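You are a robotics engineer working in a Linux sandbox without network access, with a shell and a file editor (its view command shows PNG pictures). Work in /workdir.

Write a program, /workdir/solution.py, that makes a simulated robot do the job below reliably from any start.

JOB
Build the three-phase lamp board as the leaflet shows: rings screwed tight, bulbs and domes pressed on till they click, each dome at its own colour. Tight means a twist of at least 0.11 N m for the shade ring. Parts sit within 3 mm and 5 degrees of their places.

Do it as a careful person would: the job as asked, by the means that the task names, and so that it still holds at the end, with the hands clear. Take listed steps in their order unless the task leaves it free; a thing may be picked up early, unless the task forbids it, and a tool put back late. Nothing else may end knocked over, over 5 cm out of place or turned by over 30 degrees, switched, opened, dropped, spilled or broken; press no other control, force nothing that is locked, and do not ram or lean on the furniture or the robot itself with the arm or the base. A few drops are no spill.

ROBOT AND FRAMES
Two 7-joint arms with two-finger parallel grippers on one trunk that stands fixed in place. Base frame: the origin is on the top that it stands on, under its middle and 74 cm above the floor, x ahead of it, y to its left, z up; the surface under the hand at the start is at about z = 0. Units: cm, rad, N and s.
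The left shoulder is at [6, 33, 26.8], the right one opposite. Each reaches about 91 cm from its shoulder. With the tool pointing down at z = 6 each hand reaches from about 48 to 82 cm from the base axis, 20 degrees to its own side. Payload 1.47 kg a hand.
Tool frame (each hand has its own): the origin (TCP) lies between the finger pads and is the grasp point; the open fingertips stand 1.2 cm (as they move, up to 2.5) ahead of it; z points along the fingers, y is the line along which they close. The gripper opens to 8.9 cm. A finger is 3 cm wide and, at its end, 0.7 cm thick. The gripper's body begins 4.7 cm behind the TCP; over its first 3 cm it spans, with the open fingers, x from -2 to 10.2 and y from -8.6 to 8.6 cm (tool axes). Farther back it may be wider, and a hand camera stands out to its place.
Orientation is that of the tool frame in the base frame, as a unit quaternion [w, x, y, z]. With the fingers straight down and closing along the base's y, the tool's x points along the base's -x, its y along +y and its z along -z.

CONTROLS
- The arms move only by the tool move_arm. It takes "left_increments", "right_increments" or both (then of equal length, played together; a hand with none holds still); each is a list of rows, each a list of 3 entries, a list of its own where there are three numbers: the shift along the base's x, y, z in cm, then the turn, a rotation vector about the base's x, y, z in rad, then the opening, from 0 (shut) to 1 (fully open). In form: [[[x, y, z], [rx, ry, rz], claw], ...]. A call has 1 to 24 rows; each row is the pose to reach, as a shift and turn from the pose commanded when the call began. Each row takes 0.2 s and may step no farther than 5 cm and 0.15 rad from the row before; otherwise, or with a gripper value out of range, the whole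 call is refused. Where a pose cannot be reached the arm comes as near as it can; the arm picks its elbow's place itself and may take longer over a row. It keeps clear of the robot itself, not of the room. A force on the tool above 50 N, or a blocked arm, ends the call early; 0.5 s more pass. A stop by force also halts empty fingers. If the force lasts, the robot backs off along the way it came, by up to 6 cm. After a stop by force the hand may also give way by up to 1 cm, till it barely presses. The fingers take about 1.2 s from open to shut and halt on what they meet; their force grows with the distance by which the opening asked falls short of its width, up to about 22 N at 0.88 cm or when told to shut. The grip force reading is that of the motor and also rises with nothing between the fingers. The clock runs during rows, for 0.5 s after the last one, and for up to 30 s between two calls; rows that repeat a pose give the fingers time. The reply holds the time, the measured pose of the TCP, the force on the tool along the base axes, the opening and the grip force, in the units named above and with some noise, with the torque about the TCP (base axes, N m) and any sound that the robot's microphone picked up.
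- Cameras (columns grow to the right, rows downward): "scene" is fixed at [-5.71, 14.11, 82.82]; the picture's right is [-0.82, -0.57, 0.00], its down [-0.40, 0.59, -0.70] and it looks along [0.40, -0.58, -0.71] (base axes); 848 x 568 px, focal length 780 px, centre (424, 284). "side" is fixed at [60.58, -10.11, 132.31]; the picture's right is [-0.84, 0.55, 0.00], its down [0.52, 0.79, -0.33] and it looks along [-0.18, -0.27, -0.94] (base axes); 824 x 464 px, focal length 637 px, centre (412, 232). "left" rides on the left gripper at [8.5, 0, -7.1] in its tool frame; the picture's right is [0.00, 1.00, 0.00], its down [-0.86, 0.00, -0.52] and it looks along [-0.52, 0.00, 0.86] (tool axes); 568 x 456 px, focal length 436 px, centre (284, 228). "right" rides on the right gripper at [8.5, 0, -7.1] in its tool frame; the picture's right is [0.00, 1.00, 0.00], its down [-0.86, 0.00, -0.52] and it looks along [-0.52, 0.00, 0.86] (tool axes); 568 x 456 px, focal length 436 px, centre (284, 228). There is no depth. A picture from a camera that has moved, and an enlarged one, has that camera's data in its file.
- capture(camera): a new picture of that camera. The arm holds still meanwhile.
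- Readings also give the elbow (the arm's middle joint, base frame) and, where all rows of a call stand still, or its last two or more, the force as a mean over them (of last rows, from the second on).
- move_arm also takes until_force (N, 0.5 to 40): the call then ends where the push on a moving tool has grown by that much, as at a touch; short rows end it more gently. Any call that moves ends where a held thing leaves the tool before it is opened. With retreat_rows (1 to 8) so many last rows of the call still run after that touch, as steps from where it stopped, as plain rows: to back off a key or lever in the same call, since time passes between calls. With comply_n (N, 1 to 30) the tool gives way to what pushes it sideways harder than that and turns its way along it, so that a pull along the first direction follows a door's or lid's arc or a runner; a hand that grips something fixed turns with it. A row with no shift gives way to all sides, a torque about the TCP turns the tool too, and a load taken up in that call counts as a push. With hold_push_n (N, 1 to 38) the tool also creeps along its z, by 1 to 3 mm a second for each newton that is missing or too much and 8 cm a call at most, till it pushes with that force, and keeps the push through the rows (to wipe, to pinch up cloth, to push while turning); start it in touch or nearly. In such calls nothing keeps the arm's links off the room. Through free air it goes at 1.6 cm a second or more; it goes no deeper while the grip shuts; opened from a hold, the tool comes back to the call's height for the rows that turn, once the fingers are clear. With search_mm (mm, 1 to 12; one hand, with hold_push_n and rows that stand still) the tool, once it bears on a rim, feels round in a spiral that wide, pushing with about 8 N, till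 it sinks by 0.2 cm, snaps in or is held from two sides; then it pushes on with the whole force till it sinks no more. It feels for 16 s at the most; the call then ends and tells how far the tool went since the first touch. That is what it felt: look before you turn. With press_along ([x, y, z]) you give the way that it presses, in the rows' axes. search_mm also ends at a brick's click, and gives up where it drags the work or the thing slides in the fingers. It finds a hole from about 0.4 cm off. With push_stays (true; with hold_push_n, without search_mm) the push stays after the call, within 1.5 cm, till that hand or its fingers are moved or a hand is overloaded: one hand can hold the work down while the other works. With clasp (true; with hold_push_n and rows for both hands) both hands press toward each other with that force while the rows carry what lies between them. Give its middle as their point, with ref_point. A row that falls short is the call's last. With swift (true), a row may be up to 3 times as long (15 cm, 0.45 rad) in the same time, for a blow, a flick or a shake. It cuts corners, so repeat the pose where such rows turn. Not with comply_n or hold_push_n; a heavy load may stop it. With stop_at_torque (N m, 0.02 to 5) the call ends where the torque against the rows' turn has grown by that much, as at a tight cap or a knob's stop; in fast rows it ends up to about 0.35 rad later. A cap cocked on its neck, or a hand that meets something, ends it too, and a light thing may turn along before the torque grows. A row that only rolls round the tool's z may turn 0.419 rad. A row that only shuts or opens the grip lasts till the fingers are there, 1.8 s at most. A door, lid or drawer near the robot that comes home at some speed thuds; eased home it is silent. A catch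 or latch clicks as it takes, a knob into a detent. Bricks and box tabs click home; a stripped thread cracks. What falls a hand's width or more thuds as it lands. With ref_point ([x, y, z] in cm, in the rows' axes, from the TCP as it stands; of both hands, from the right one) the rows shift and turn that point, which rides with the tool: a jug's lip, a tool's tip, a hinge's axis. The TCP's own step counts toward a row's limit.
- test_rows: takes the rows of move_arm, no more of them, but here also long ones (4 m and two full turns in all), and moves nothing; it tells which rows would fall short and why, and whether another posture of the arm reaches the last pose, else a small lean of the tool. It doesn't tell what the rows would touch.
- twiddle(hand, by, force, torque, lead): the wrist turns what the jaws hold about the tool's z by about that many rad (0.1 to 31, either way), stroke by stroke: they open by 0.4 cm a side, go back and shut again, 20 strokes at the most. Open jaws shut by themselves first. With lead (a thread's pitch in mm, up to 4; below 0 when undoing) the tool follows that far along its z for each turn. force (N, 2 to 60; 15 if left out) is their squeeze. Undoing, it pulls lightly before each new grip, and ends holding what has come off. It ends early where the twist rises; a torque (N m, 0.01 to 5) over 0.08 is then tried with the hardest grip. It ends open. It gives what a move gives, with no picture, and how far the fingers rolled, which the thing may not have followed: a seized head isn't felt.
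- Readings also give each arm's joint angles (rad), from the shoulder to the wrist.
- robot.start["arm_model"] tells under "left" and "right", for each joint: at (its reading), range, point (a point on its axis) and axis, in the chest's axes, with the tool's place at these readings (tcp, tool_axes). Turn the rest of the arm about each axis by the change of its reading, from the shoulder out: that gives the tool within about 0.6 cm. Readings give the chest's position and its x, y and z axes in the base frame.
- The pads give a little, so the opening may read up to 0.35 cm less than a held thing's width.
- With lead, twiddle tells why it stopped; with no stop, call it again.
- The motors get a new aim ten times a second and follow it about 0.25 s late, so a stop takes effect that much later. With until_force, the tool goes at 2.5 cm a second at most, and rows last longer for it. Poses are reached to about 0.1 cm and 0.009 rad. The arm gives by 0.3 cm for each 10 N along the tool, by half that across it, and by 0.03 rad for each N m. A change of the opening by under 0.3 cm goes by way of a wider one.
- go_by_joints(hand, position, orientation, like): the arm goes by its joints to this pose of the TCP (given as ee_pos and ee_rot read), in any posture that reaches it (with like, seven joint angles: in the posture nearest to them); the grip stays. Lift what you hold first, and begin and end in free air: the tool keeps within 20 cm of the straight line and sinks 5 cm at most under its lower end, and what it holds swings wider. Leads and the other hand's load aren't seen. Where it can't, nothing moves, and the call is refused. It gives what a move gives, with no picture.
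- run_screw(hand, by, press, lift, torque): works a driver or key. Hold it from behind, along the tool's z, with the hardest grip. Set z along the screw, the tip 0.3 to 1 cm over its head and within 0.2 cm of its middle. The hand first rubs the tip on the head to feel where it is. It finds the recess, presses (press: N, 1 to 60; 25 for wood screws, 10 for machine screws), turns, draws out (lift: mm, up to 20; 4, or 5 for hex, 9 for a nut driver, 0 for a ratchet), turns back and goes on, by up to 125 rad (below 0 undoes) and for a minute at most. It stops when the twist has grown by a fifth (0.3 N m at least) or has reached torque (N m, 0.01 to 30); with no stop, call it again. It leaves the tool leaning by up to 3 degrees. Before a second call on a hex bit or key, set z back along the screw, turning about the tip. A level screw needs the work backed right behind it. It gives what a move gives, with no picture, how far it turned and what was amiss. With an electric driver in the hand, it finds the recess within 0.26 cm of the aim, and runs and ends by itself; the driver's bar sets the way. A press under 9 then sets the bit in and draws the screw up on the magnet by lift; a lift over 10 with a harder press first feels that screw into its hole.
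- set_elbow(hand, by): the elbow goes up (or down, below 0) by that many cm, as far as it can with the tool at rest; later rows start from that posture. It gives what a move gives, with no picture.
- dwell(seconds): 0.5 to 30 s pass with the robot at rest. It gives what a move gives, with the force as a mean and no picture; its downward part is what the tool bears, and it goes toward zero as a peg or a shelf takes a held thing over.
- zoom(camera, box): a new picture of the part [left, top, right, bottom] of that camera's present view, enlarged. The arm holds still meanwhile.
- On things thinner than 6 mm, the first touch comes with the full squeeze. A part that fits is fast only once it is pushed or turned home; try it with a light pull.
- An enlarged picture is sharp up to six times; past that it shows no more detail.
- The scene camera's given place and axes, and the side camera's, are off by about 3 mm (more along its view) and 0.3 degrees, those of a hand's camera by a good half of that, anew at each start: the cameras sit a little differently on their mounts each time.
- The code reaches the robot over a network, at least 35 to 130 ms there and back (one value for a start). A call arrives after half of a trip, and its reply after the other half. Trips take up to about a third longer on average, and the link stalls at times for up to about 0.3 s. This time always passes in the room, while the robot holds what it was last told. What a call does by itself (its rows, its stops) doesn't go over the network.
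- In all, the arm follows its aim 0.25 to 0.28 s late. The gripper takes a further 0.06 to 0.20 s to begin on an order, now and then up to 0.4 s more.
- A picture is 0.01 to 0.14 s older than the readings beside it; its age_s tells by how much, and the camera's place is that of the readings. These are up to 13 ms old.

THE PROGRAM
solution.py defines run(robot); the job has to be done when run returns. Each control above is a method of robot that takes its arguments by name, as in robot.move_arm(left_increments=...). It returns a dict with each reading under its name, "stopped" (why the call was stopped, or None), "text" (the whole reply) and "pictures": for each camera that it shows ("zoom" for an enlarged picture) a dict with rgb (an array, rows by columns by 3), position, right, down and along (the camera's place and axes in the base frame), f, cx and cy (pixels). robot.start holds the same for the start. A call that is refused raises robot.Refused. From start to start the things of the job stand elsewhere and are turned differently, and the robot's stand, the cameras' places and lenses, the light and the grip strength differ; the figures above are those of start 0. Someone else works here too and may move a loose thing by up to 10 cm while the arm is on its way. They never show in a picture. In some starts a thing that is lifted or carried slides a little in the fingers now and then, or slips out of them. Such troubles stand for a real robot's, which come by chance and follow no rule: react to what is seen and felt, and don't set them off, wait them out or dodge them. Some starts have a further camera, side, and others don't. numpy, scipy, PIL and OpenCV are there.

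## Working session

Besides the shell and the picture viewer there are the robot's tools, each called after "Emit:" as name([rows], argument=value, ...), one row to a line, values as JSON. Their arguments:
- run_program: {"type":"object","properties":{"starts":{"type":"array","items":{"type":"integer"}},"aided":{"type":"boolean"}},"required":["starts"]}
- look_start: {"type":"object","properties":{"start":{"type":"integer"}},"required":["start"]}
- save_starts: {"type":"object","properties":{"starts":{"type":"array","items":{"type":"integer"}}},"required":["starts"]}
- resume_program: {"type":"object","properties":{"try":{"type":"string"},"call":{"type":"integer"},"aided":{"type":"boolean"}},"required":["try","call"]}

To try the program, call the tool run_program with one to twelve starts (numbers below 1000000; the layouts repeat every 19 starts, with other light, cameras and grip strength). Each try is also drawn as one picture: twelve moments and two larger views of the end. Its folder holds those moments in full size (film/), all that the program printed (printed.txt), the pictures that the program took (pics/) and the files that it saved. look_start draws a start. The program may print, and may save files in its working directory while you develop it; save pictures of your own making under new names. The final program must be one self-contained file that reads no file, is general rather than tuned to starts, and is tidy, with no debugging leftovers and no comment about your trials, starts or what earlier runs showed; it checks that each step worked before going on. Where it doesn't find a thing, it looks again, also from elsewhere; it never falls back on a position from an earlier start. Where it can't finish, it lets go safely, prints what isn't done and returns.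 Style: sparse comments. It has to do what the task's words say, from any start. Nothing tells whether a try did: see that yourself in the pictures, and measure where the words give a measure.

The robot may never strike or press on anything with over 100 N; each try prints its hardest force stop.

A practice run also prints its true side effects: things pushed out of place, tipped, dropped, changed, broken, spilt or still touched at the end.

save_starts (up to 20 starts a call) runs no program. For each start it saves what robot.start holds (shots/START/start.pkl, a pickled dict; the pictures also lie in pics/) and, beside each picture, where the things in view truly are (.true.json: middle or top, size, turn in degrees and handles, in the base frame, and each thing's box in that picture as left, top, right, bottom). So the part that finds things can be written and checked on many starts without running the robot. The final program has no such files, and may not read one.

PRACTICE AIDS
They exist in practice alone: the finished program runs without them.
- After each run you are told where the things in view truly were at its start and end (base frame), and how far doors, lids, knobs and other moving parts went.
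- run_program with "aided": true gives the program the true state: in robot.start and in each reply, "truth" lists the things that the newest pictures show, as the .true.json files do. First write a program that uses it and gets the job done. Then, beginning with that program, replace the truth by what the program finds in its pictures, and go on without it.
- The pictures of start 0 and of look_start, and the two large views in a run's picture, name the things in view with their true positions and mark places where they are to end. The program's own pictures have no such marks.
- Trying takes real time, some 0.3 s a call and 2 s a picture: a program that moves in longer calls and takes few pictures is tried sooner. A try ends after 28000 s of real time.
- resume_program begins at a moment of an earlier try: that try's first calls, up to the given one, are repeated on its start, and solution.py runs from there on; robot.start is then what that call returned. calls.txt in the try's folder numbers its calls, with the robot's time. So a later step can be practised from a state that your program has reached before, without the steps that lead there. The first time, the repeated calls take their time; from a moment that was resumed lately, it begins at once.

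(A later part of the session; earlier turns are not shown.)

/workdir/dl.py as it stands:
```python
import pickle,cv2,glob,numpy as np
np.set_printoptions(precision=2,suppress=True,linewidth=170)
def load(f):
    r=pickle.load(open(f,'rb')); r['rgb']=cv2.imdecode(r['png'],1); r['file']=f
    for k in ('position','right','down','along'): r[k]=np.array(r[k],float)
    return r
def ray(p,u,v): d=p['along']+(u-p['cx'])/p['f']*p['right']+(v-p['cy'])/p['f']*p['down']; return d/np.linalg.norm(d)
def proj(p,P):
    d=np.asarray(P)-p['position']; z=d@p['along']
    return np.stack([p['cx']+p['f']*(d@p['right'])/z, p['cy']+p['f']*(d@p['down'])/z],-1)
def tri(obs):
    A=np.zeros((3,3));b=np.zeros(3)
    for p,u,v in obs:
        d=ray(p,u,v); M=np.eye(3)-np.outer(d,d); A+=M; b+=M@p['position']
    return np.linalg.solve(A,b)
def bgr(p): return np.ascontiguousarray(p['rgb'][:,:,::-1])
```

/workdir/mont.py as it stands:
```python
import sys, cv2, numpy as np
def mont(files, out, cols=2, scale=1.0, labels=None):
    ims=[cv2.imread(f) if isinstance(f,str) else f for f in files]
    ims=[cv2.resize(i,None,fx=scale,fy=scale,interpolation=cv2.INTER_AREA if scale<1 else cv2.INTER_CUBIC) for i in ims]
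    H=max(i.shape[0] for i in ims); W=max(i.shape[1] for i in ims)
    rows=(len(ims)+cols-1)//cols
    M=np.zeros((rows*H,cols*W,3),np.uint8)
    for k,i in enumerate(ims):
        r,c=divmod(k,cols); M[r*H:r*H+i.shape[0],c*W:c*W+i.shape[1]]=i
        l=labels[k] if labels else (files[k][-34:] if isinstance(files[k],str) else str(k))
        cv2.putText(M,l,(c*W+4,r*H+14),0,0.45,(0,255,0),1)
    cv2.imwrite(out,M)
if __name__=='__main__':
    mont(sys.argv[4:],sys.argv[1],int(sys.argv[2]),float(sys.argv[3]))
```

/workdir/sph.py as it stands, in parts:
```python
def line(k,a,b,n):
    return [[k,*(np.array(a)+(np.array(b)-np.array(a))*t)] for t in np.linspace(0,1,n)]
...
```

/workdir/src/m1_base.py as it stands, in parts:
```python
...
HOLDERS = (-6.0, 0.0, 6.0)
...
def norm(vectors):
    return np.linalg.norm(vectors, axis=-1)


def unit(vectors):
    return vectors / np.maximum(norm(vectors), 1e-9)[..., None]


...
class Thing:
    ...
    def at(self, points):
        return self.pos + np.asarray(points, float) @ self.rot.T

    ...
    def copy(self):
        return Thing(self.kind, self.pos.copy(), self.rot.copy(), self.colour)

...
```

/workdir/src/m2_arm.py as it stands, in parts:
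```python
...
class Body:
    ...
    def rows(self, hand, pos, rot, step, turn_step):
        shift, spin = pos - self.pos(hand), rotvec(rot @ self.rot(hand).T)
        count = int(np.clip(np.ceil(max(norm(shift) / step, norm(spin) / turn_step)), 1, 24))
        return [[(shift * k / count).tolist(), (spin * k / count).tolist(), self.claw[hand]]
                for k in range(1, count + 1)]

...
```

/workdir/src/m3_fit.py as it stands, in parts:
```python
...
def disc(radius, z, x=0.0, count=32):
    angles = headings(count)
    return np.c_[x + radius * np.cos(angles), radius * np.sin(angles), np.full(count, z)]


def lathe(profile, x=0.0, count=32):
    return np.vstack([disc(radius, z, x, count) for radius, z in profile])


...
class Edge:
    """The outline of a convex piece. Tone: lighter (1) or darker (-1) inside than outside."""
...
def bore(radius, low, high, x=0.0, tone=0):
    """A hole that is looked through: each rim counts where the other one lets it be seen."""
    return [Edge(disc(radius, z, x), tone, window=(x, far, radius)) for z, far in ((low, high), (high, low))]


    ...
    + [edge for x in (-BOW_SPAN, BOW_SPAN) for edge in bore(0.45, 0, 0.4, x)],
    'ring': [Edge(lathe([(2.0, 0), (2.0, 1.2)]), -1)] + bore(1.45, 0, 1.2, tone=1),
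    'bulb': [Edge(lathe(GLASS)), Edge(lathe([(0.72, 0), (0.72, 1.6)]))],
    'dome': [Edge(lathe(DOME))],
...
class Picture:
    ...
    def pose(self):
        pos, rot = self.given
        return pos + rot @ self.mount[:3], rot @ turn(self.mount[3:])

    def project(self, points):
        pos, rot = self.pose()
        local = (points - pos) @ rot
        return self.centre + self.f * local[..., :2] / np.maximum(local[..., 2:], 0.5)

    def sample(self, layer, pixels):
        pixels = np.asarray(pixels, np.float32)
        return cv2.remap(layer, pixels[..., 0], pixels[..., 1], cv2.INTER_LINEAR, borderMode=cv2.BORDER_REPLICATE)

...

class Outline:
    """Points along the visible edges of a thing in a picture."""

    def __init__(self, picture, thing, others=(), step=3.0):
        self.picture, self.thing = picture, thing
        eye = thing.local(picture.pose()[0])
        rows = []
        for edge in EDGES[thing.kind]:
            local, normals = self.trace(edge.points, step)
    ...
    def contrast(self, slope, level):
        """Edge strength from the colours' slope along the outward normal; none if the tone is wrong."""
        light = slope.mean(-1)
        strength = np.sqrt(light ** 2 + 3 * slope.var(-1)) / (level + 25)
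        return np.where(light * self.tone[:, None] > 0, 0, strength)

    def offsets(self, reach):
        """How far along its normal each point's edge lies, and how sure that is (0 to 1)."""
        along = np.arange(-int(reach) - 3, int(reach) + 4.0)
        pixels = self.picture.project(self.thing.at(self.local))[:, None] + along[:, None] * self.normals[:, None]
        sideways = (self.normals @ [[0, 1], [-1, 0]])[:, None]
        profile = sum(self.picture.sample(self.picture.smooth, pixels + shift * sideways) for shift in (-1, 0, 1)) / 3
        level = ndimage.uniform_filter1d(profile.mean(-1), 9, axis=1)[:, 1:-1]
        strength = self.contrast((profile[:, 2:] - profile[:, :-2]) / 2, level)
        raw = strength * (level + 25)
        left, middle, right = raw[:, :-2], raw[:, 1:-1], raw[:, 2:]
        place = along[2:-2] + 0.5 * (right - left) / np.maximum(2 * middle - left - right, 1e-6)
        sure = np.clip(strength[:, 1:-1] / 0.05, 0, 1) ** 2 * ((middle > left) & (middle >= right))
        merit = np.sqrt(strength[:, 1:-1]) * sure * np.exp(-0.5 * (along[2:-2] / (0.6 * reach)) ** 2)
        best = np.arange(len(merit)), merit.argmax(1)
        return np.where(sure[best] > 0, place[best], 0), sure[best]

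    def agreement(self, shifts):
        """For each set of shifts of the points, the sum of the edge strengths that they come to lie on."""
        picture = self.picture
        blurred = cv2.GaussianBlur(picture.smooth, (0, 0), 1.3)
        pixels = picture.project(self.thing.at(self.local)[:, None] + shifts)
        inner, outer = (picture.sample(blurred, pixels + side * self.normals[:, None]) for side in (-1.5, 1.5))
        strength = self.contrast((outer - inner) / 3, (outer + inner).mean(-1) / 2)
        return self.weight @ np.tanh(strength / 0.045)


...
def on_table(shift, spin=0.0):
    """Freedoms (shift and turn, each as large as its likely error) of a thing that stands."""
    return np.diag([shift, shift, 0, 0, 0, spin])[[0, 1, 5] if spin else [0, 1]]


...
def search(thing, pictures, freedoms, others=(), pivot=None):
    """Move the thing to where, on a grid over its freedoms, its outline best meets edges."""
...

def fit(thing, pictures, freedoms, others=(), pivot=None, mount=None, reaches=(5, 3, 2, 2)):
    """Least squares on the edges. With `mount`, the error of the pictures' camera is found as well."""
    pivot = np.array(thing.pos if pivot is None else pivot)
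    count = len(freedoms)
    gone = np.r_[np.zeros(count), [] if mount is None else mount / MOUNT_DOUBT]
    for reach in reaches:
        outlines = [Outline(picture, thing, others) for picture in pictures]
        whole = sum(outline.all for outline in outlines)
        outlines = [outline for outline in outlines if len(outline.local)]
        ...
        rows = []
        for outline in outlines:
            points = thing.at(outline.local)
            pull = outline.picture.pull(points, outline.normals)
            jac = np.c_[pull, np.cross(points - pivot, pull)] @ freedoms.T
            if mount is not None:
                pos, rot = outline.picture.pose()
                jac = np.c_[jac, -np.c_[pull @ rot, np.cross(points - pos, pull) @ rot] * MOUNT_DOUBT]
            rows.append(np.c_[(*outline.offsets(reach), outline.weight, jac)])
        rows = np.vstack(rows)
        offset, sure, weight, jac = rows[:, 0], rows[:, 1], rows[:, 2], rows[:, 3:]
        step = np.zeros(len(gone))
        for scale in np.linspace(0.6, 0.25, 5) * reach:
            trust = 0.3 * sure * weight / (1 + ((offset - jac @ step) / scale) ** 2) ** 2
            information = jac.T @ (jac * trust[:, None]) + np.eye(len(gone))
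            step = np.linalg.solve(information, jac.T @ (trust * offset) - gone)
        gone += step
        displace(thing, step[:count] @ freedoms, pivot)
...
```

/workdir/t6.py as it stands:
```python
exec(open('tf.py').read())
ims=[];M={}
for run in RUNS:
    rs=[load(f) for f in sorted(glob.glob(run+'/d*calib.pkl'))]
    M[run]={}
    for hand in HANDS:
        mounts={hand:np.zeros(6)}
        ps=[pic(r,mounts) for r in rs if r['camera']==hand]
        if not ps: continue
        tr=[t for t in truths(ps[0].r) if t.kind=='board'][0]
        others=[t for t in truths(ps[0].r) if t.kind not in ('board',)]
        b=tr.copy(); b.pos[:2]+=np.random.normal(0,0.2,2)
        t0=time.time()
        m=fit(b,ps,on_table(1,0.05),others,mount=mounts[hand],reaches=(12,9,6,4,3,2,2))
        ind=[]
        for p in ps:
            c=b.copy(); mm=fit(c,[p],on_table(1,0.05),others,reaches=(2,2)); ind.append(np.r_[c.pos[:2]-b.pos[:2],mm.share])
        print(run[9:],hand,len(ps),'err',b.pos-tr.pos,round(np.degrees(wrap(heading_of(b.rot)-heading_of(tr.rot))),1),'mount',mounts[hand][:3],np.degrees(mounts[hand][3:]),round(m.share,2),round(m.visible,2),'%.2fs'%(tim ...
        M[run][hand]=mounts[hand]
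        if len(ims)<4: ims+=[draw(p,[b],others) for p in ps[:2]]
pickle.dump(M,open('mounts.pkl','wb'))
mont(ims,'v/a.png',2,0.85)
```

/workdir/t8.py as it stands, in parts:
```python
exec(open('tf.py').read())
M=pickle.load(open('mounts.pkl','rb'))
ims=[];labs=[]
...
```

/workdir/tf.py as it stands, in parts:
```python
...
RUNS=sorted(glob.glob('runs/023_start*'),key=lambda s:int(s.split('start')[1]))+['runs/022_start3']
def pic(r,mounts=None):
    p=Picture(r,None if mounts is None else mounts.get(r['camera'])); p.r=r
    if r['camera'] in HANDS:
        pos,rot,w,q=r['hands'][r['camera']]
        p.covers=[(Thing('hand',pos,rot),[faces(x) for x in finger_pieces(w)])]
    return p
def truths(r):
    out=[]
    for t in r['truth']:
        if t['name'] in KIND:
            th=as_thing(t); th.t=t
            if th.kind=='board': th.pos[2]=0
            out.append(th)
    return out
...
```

View /workdir/v/a.png

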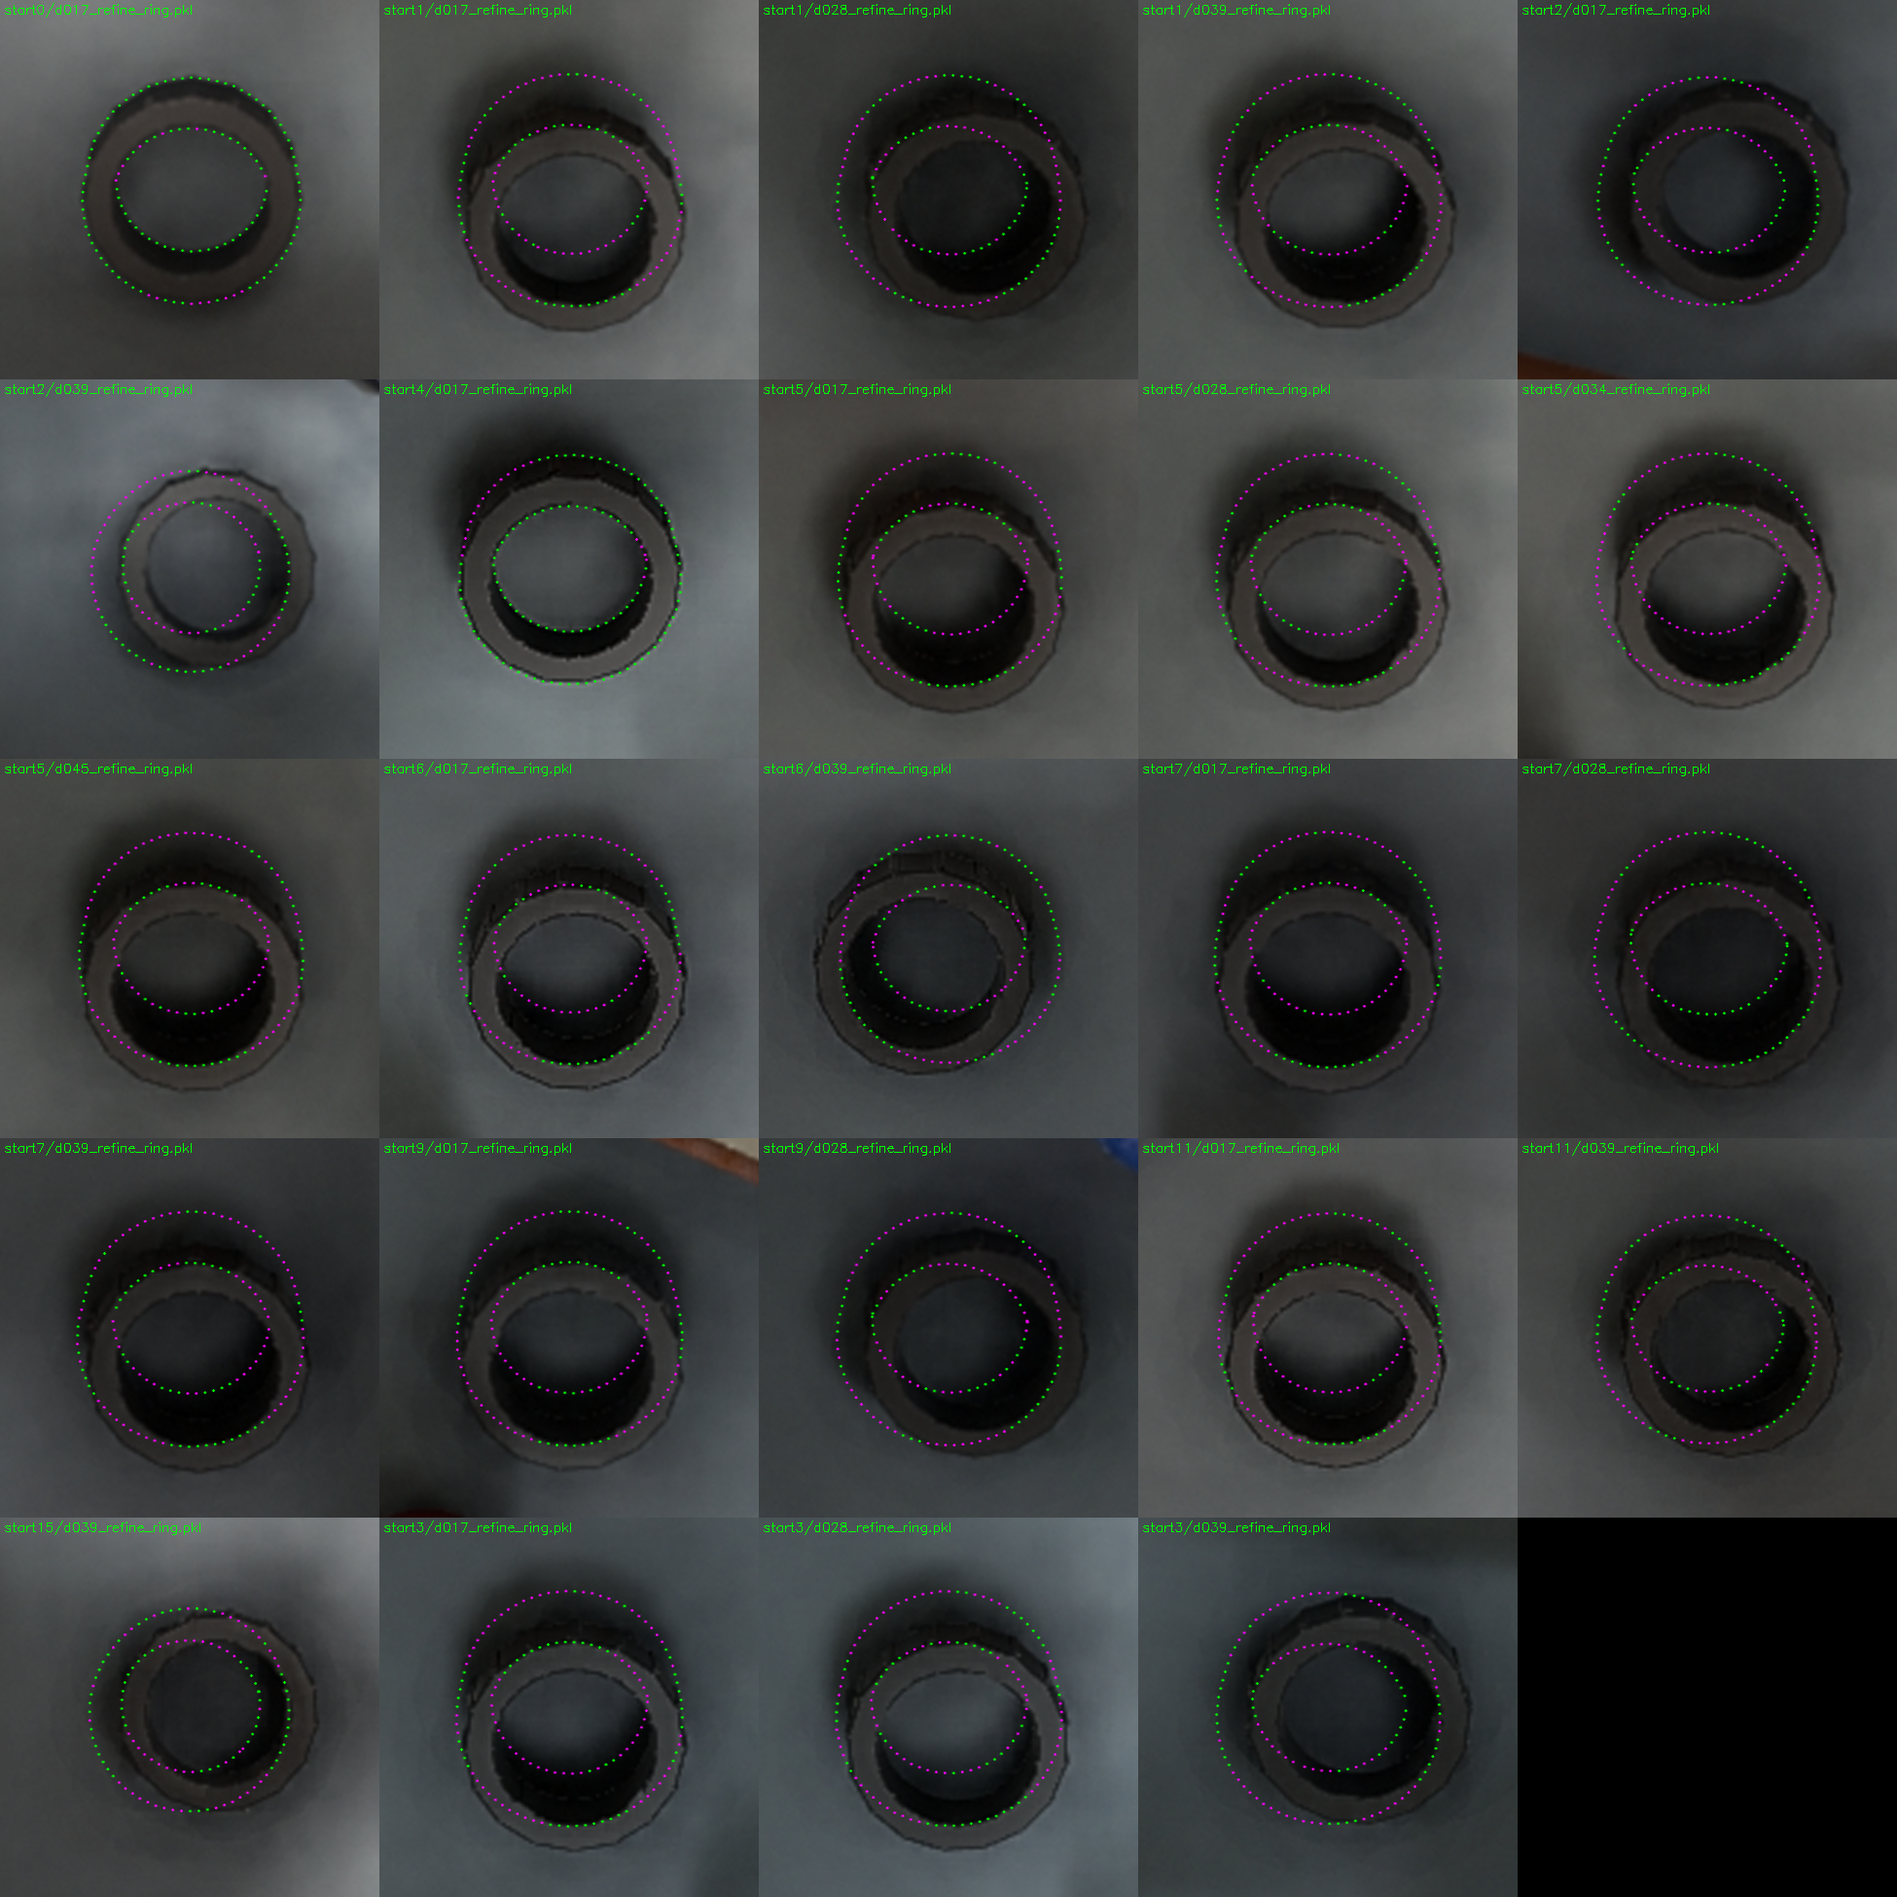

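```bash
cd /workdir && python3 - <<'E'
s=open('src/m3_fit.py').read()
s=s.replace("""    'ring': [Edge(lathe([(2.0, 0), (2.0, 1.2)]), -1)] + bore(1.45, 0, 1.2, tone=1),
""","""    'ring': [Edge(disc(1.97, 1.2)), Edge(disc(1.47, 1.2))],
    'held ring': [Edge(lathe([(1.97, 0), (1.97, 1.2)]), -1)] + bore(1.47, 0, 1.2, tone=1),
""")
s=s.replace("""        strength = self.contrast((profile[:, 2:] - profile[:, :-2]) / 2, level)
""","""        slope = (profile[:, 2:] - profile[:, :-2]) / 2
        strength = self.contrast(slope - SOFT * ndimage.gaussian_filter1d(slope, 3.5, axis=1), level)
""")
s=s.replace("along = np.arange(-int(reach) - 3, int(reach) + 4.0)","along = np.arange(-int(reach) - 7, int(reach) + 8.0)")
s=s.replace("merit = np.sqrt(strength[:, 1:-1]) * sure * np.exp(-0.5 * (along[2:-2] / (0.6 * reach)) ** 2)","sure *= np.abs(along[2:-2]) <= reach + 1\n        merit = np.sqrt(strength[:, 1:-1]) * sure * np.exp(-0.5 * (along[2:-2] / (0.6 * reach)) ** 2)")
s=s.replace("""        blurred = cv2.GaussianBlur(picture.smooth, (0, 0), 1.3)
""","""        blurred = cv2.GaussianBlur(picture.smooth, (0, 0), 1.0)
        soft = cv2.GaussianBlur(picture.smooth, (0, 0), 3.5)
""")
s=s.replace("""        inner, outer = (picture.sample(blurred, pixels + side * self.normals[:, None]) for side in (-1.5, 1.5))
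        strength = self.contrast((outer - inner) / 3, (outer + inner).mean(-1) / 2)
        return self.weight @ np.tanh(strength / 0.045)""","""        inner, outer = (picture.sample(blurred - SOFT * soft, pixels + side * self.normals[:, None]) for side in (-1.2, 1.2))
        strength = self.contrast((outer - inner) / 2.4, picture.sample(soft, pixels).mean(-1))
        return self.weight @ np.tanh(strength / FAINT)""")
s=s.replace("strength[:, 1:-1] / 0.05, 0, 1","strength[:, 1:-1] / FAINT, 0, 1")
s=s.replace("class Outline:","SOFT, FAINT = 1.0, 0.025\n\n\nclass Outline:")
s=s.replace("""def fit(thing, pictures, freedoms, others=(), pivot=None, mount=None, reaches=(5, 3, 2, 2)):""","""def fit(thing, pictures, freedoms, others=(), pivot=None, mount=None, reaches=(3, 2, 2), guides=None):""")
s=s.replace("""            rows.append(np.c_[(*outline.offsets(reach), outline.weight, jac)])
""","""            found = outline.offsets(reach) if guides is None else outline.offsets_to(guides[outline.picture])
            rows.append(np.c_[(*found, outline.weight, jac)])
""")
s=s.replace("""    def agreement(self""","""    def offsets_to(self, guide):
        gone = self.picture.project(guide.at(self.local)) - self.picture.project(self.thing.at(self.local))
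        return (gone * self.normals).sum(1), np.ones(len(gone))

    def agreement(self""")
open('src/m3_fit.py','w').write(s)
s=open('t6.py').read()
s=s.replace("m=fit(b,ps,on_table(1,0.05),others,mount=mounts[hand],reaches=(12,9,6,4,3,2,2))","""g={p:b.copy() for p in ps}
        for p in ps: search(g[p],[p],on_table(1,0.02),others); fit(g[p],[p],on_table(1,0.05),others)
        fit(b,ps,on_table(1,0.05),others,mount=mounts[hand],reaches=(10,),guides=g)
        m=fit(b,ps,on_table(1,0.05),others,mount=mounts[hand],reaches=(4,3,2,2))""")
open('t6.py','w').write(s)
E
python3 t6.py | cut -c1-150 | awk '{print $1,$2,$(NF-4),$(NF-2),$NF}' | tr '\n' ';'; python3 t8.py ring bulb dome
```

```text
start0 right 0.96 0.68s 0.035;start1 left 0.98 0.67s 0.021;start1 right 0.96 0.59s 0.029;start2 left 0.98 0.64s 0.015;start2 right 0.98 0.60s 0.018;start4 left 0.97 0.66s 0.041;start4 right 0.98 0.64s 0.023;start5 left 0.97 0.65s 0.05;start5 right 0.95 0.60s 0.031;start6 left 0.98 0.63s 0.045;start6 right 0.98 0.60s 0.013;start7 left 0.97 0.66s 0.019;start7 right 0.97 0.64s 0.01;start9 left 0.97 0.64s 0.012;start9 right 0.97 0.57s 0.026;start11 left 0.98 0.64s 0.009;start11 right 0.98 0.61s 0.013;start13 left 0.97 0.63s 0.025;start15 right 0.97 0.66s 0.017;start3 left 0.95 0.65s 0.047;start3 right 0.96 0.57s 0.018;ring 34 mean [ 0.   -0.01  0.    0.99  1.  ] std [0.06 0.07 0.   0.01 0.  ] min [-0.14 -0.15  0.    0.95  1.  ] max [0.13 0.13 0.   1.   1.  ]
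runs/023_start5/d074_refine_bulb.pkl [-0.18 -0.06  0.    0.7   0.76]
runs/023_start11/d059_refine_bulb.pkl [-0.21  0.06  0.    0.8   0.77]
runs/023_start15/d059_refine_bulb.pkl [-0.29  0.03  0.    0.78  0.77]
bulb 33 mean [-0.09 -0.01  0.    0.89  0.76] std [0.06 0.06 0.   0.07 0.02] min [-0.29 -0.09  0.    0.7   0.64] max [-0.    0.1   0.    1.    0.78]
runs/023_start5/d092_refine_dome.pkl [-0.21 -0.04  0.    0.89  1.  ]
runs/023_start7/d090_refine_dome.pkl [-0.17 -0.01  0.    0.91  1.  ]
runs/023_start7/d099_refine_dome.pkl [-0.19  0.03  0.    0.97  1.  ]
runs/023_start9/d086_refine_dome.pkl [-0.13 -0.15  0.    0.95  1.  ]
dome 33 mean [-0.08 -0.02  0.    0.96  1.  ] std [0.06 0.05 0.   0.03 0.  ] min [-0.21 -0.15  0.    0.88  1.  ] max [0.06 0.1  0.   1.   1.  ]
```

View /workdir/v/a.png

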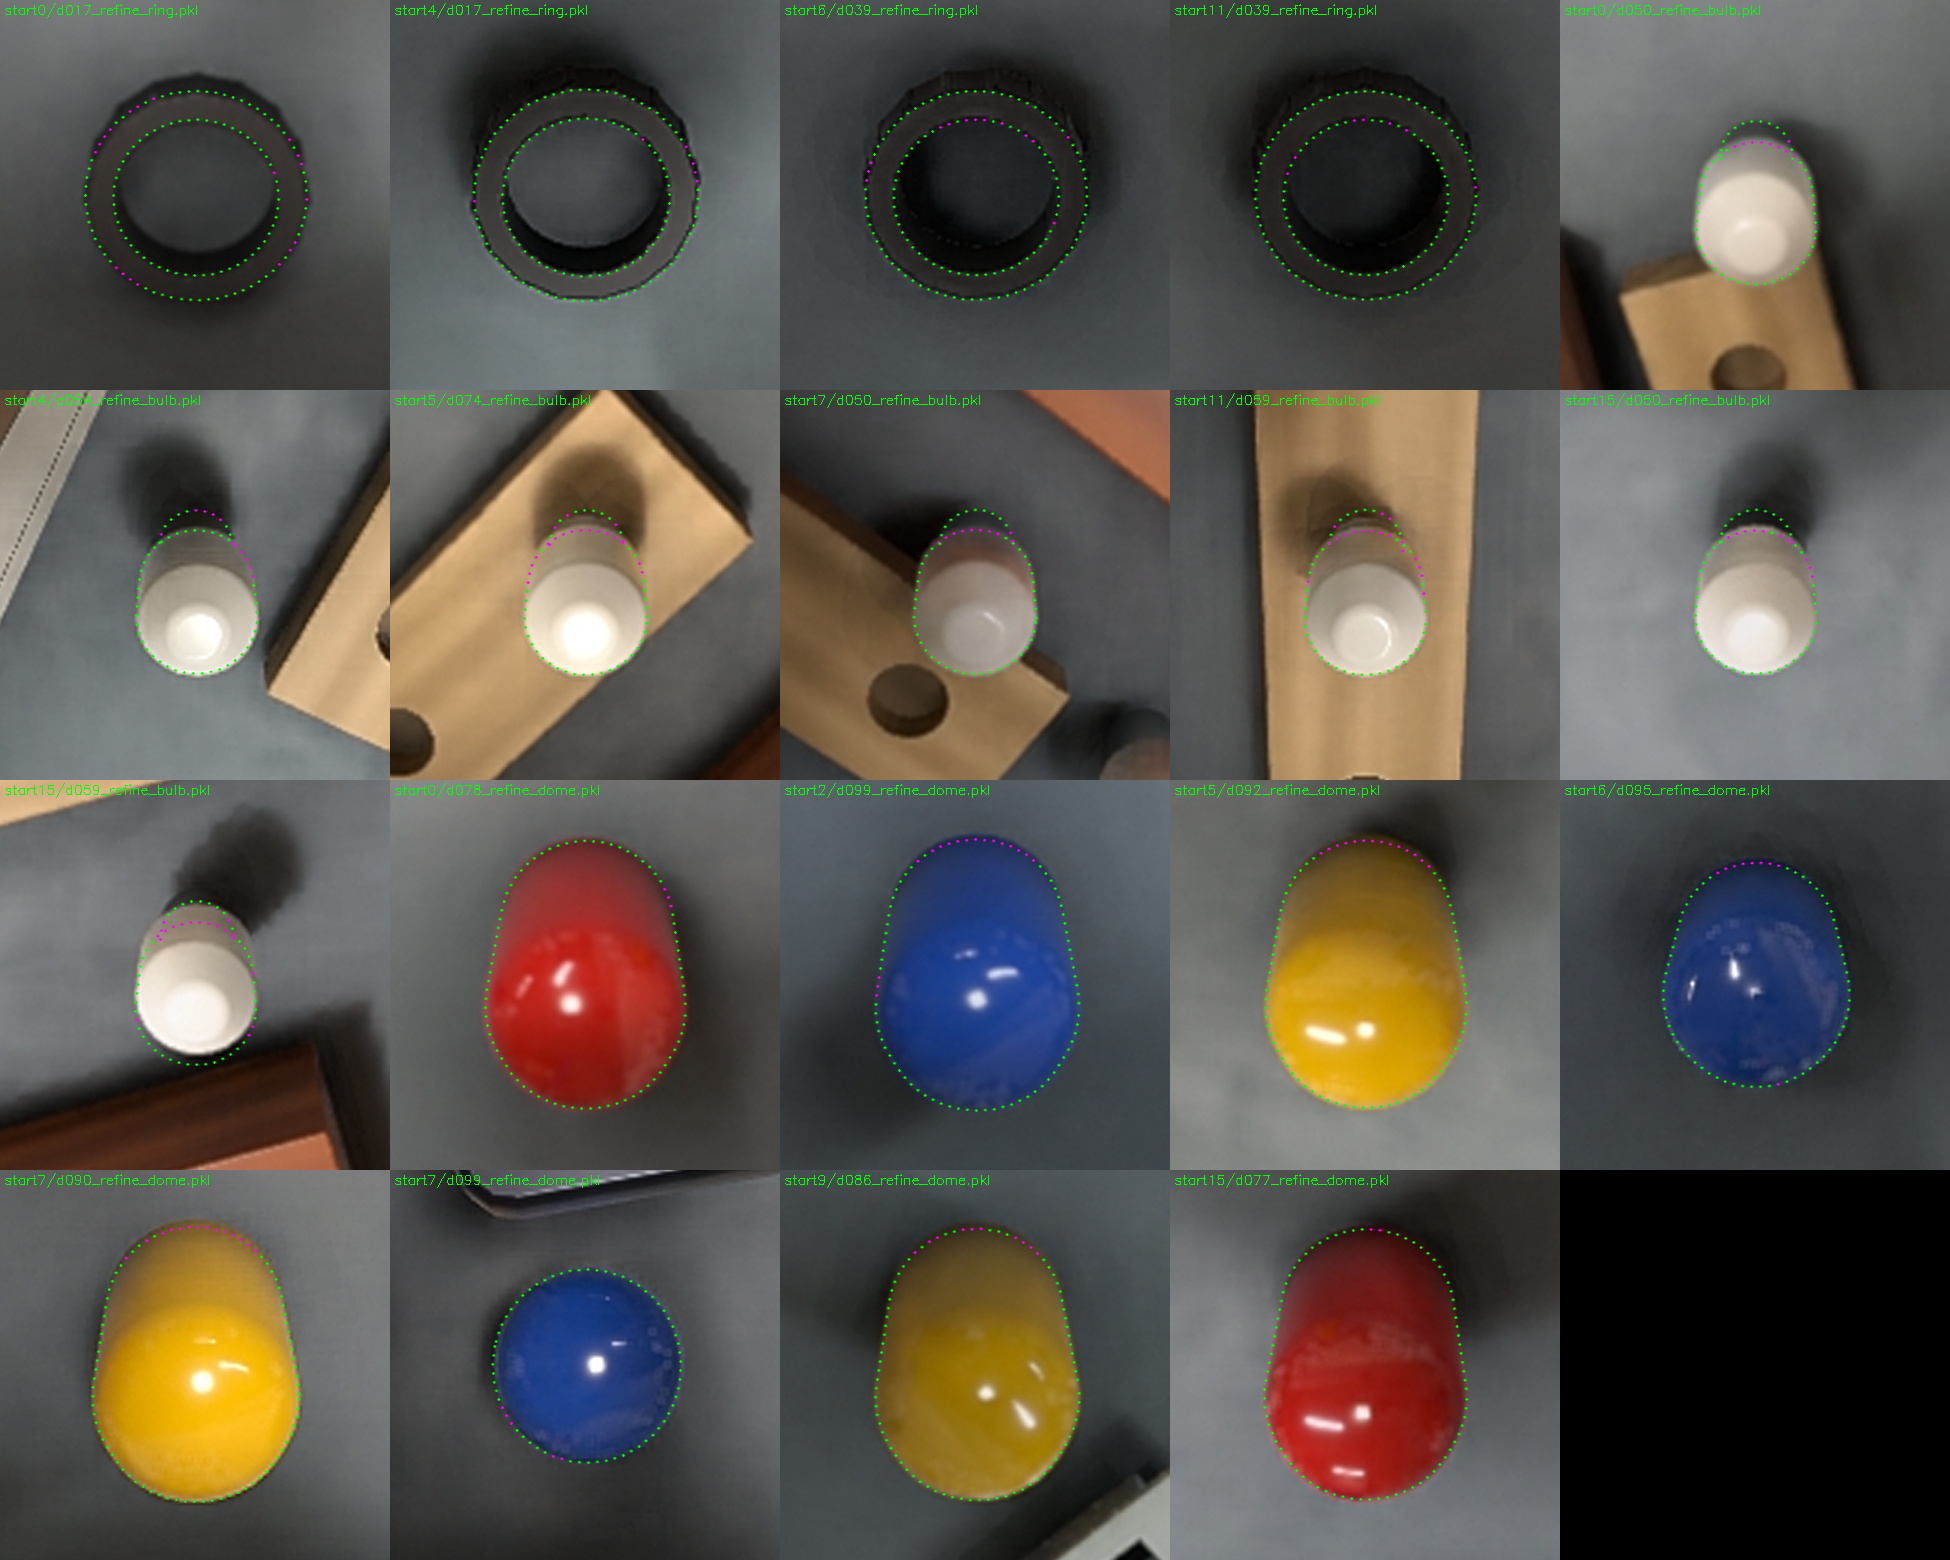

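```bash
cd /workdir && cat > t9.py <<'E'
exec(open('tf.py').read())
M=pickle.load(open('mounts.pkl','rb'))
out=[]
for kind in ('bulb','dome'):
    acc=np.zeros((760,300),np.float32)
    for run in RUNS:
        for f in sorted(glob.glob(run+f'/d*done_{kind}.pkl')+glob.glob(run+f'/d*entry_{kind}.pkl')):
            r=load(f)
            if r['camera'] not in M[run]: continue
            p=pic(r,M[run]); T=truths(r)
            b=[t for t in T if t.kind=='board']
            if not b: continue
            b=b[0]; m=fit(b,[p],on_table(0.3,0.02),T)
            for t in T:
                if t.kind==kind and abs(t.pos[2]-5.7)<0.15:
                    x=min(HOLDERS,key=lambda x:norm(b.at([x,0,5.7])-t.pos)); t.pos=b.at([x,0,5.7])
                    o=Outline(p,t,[x for x in T if x.kind in('bulb','dome')],2.0)
                    if not len(o.local): continue
                    off,sure=o.offsets(4); uv=p.project(t.at(o.local))+off[:,None]*o.normals
                    pos,rot=p.pose(); d=unit(np.c_[(uv-p.centre)/p.f,np.ones(len(uv))]@rot.T)
                    s=norm(t.at(o.local)-pos)[:,None]+np.linspace(-1.5,1.5,300)
                    P=pos+s[...,None]*d[:,None]-t.pos; P=P[sure>0.95].reshape(-1,3)
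                    rr=(np.hypot(P[:,0],P[:,1])*120).astype(int); zz=(740-P[:,2]*120).astype(int); ok=(rr<300)&(zz>=0)&(zz<760)
                    np.add.at(acc,(zz[ok],rr[ok]),1)
    im=cv2.cvtColor(np.clip(np.sqrt(acc/acc.max())*400,0,255).astype(np.uint8),cv2.COLOR_GRAY2BGR)
    for z in np.arange(0,6.1,0.5): cv2.line(im,(0,int(740-z*120)),(300,int(740-z*120)),(90,60,0),1); cv2.putText(im,str(z),(0,int(738-z*120)),0,0.4,(0,255,255))
    for x in np.arange(0,2.5,0.5): cv2.line(im,(int(x*120),0),(int(x*120),760),(90,60,0),1)
    for x,z in (GLASS if kind=='bulb' else DOME): cv2.circle(im,(int(x*120),int(740-z*120)),3,(0,0,255),-1)
    out.append(im)
mont(out,'v/a.png',2,1.5)
E
python3 t9.py
```

```text
(no output)
```

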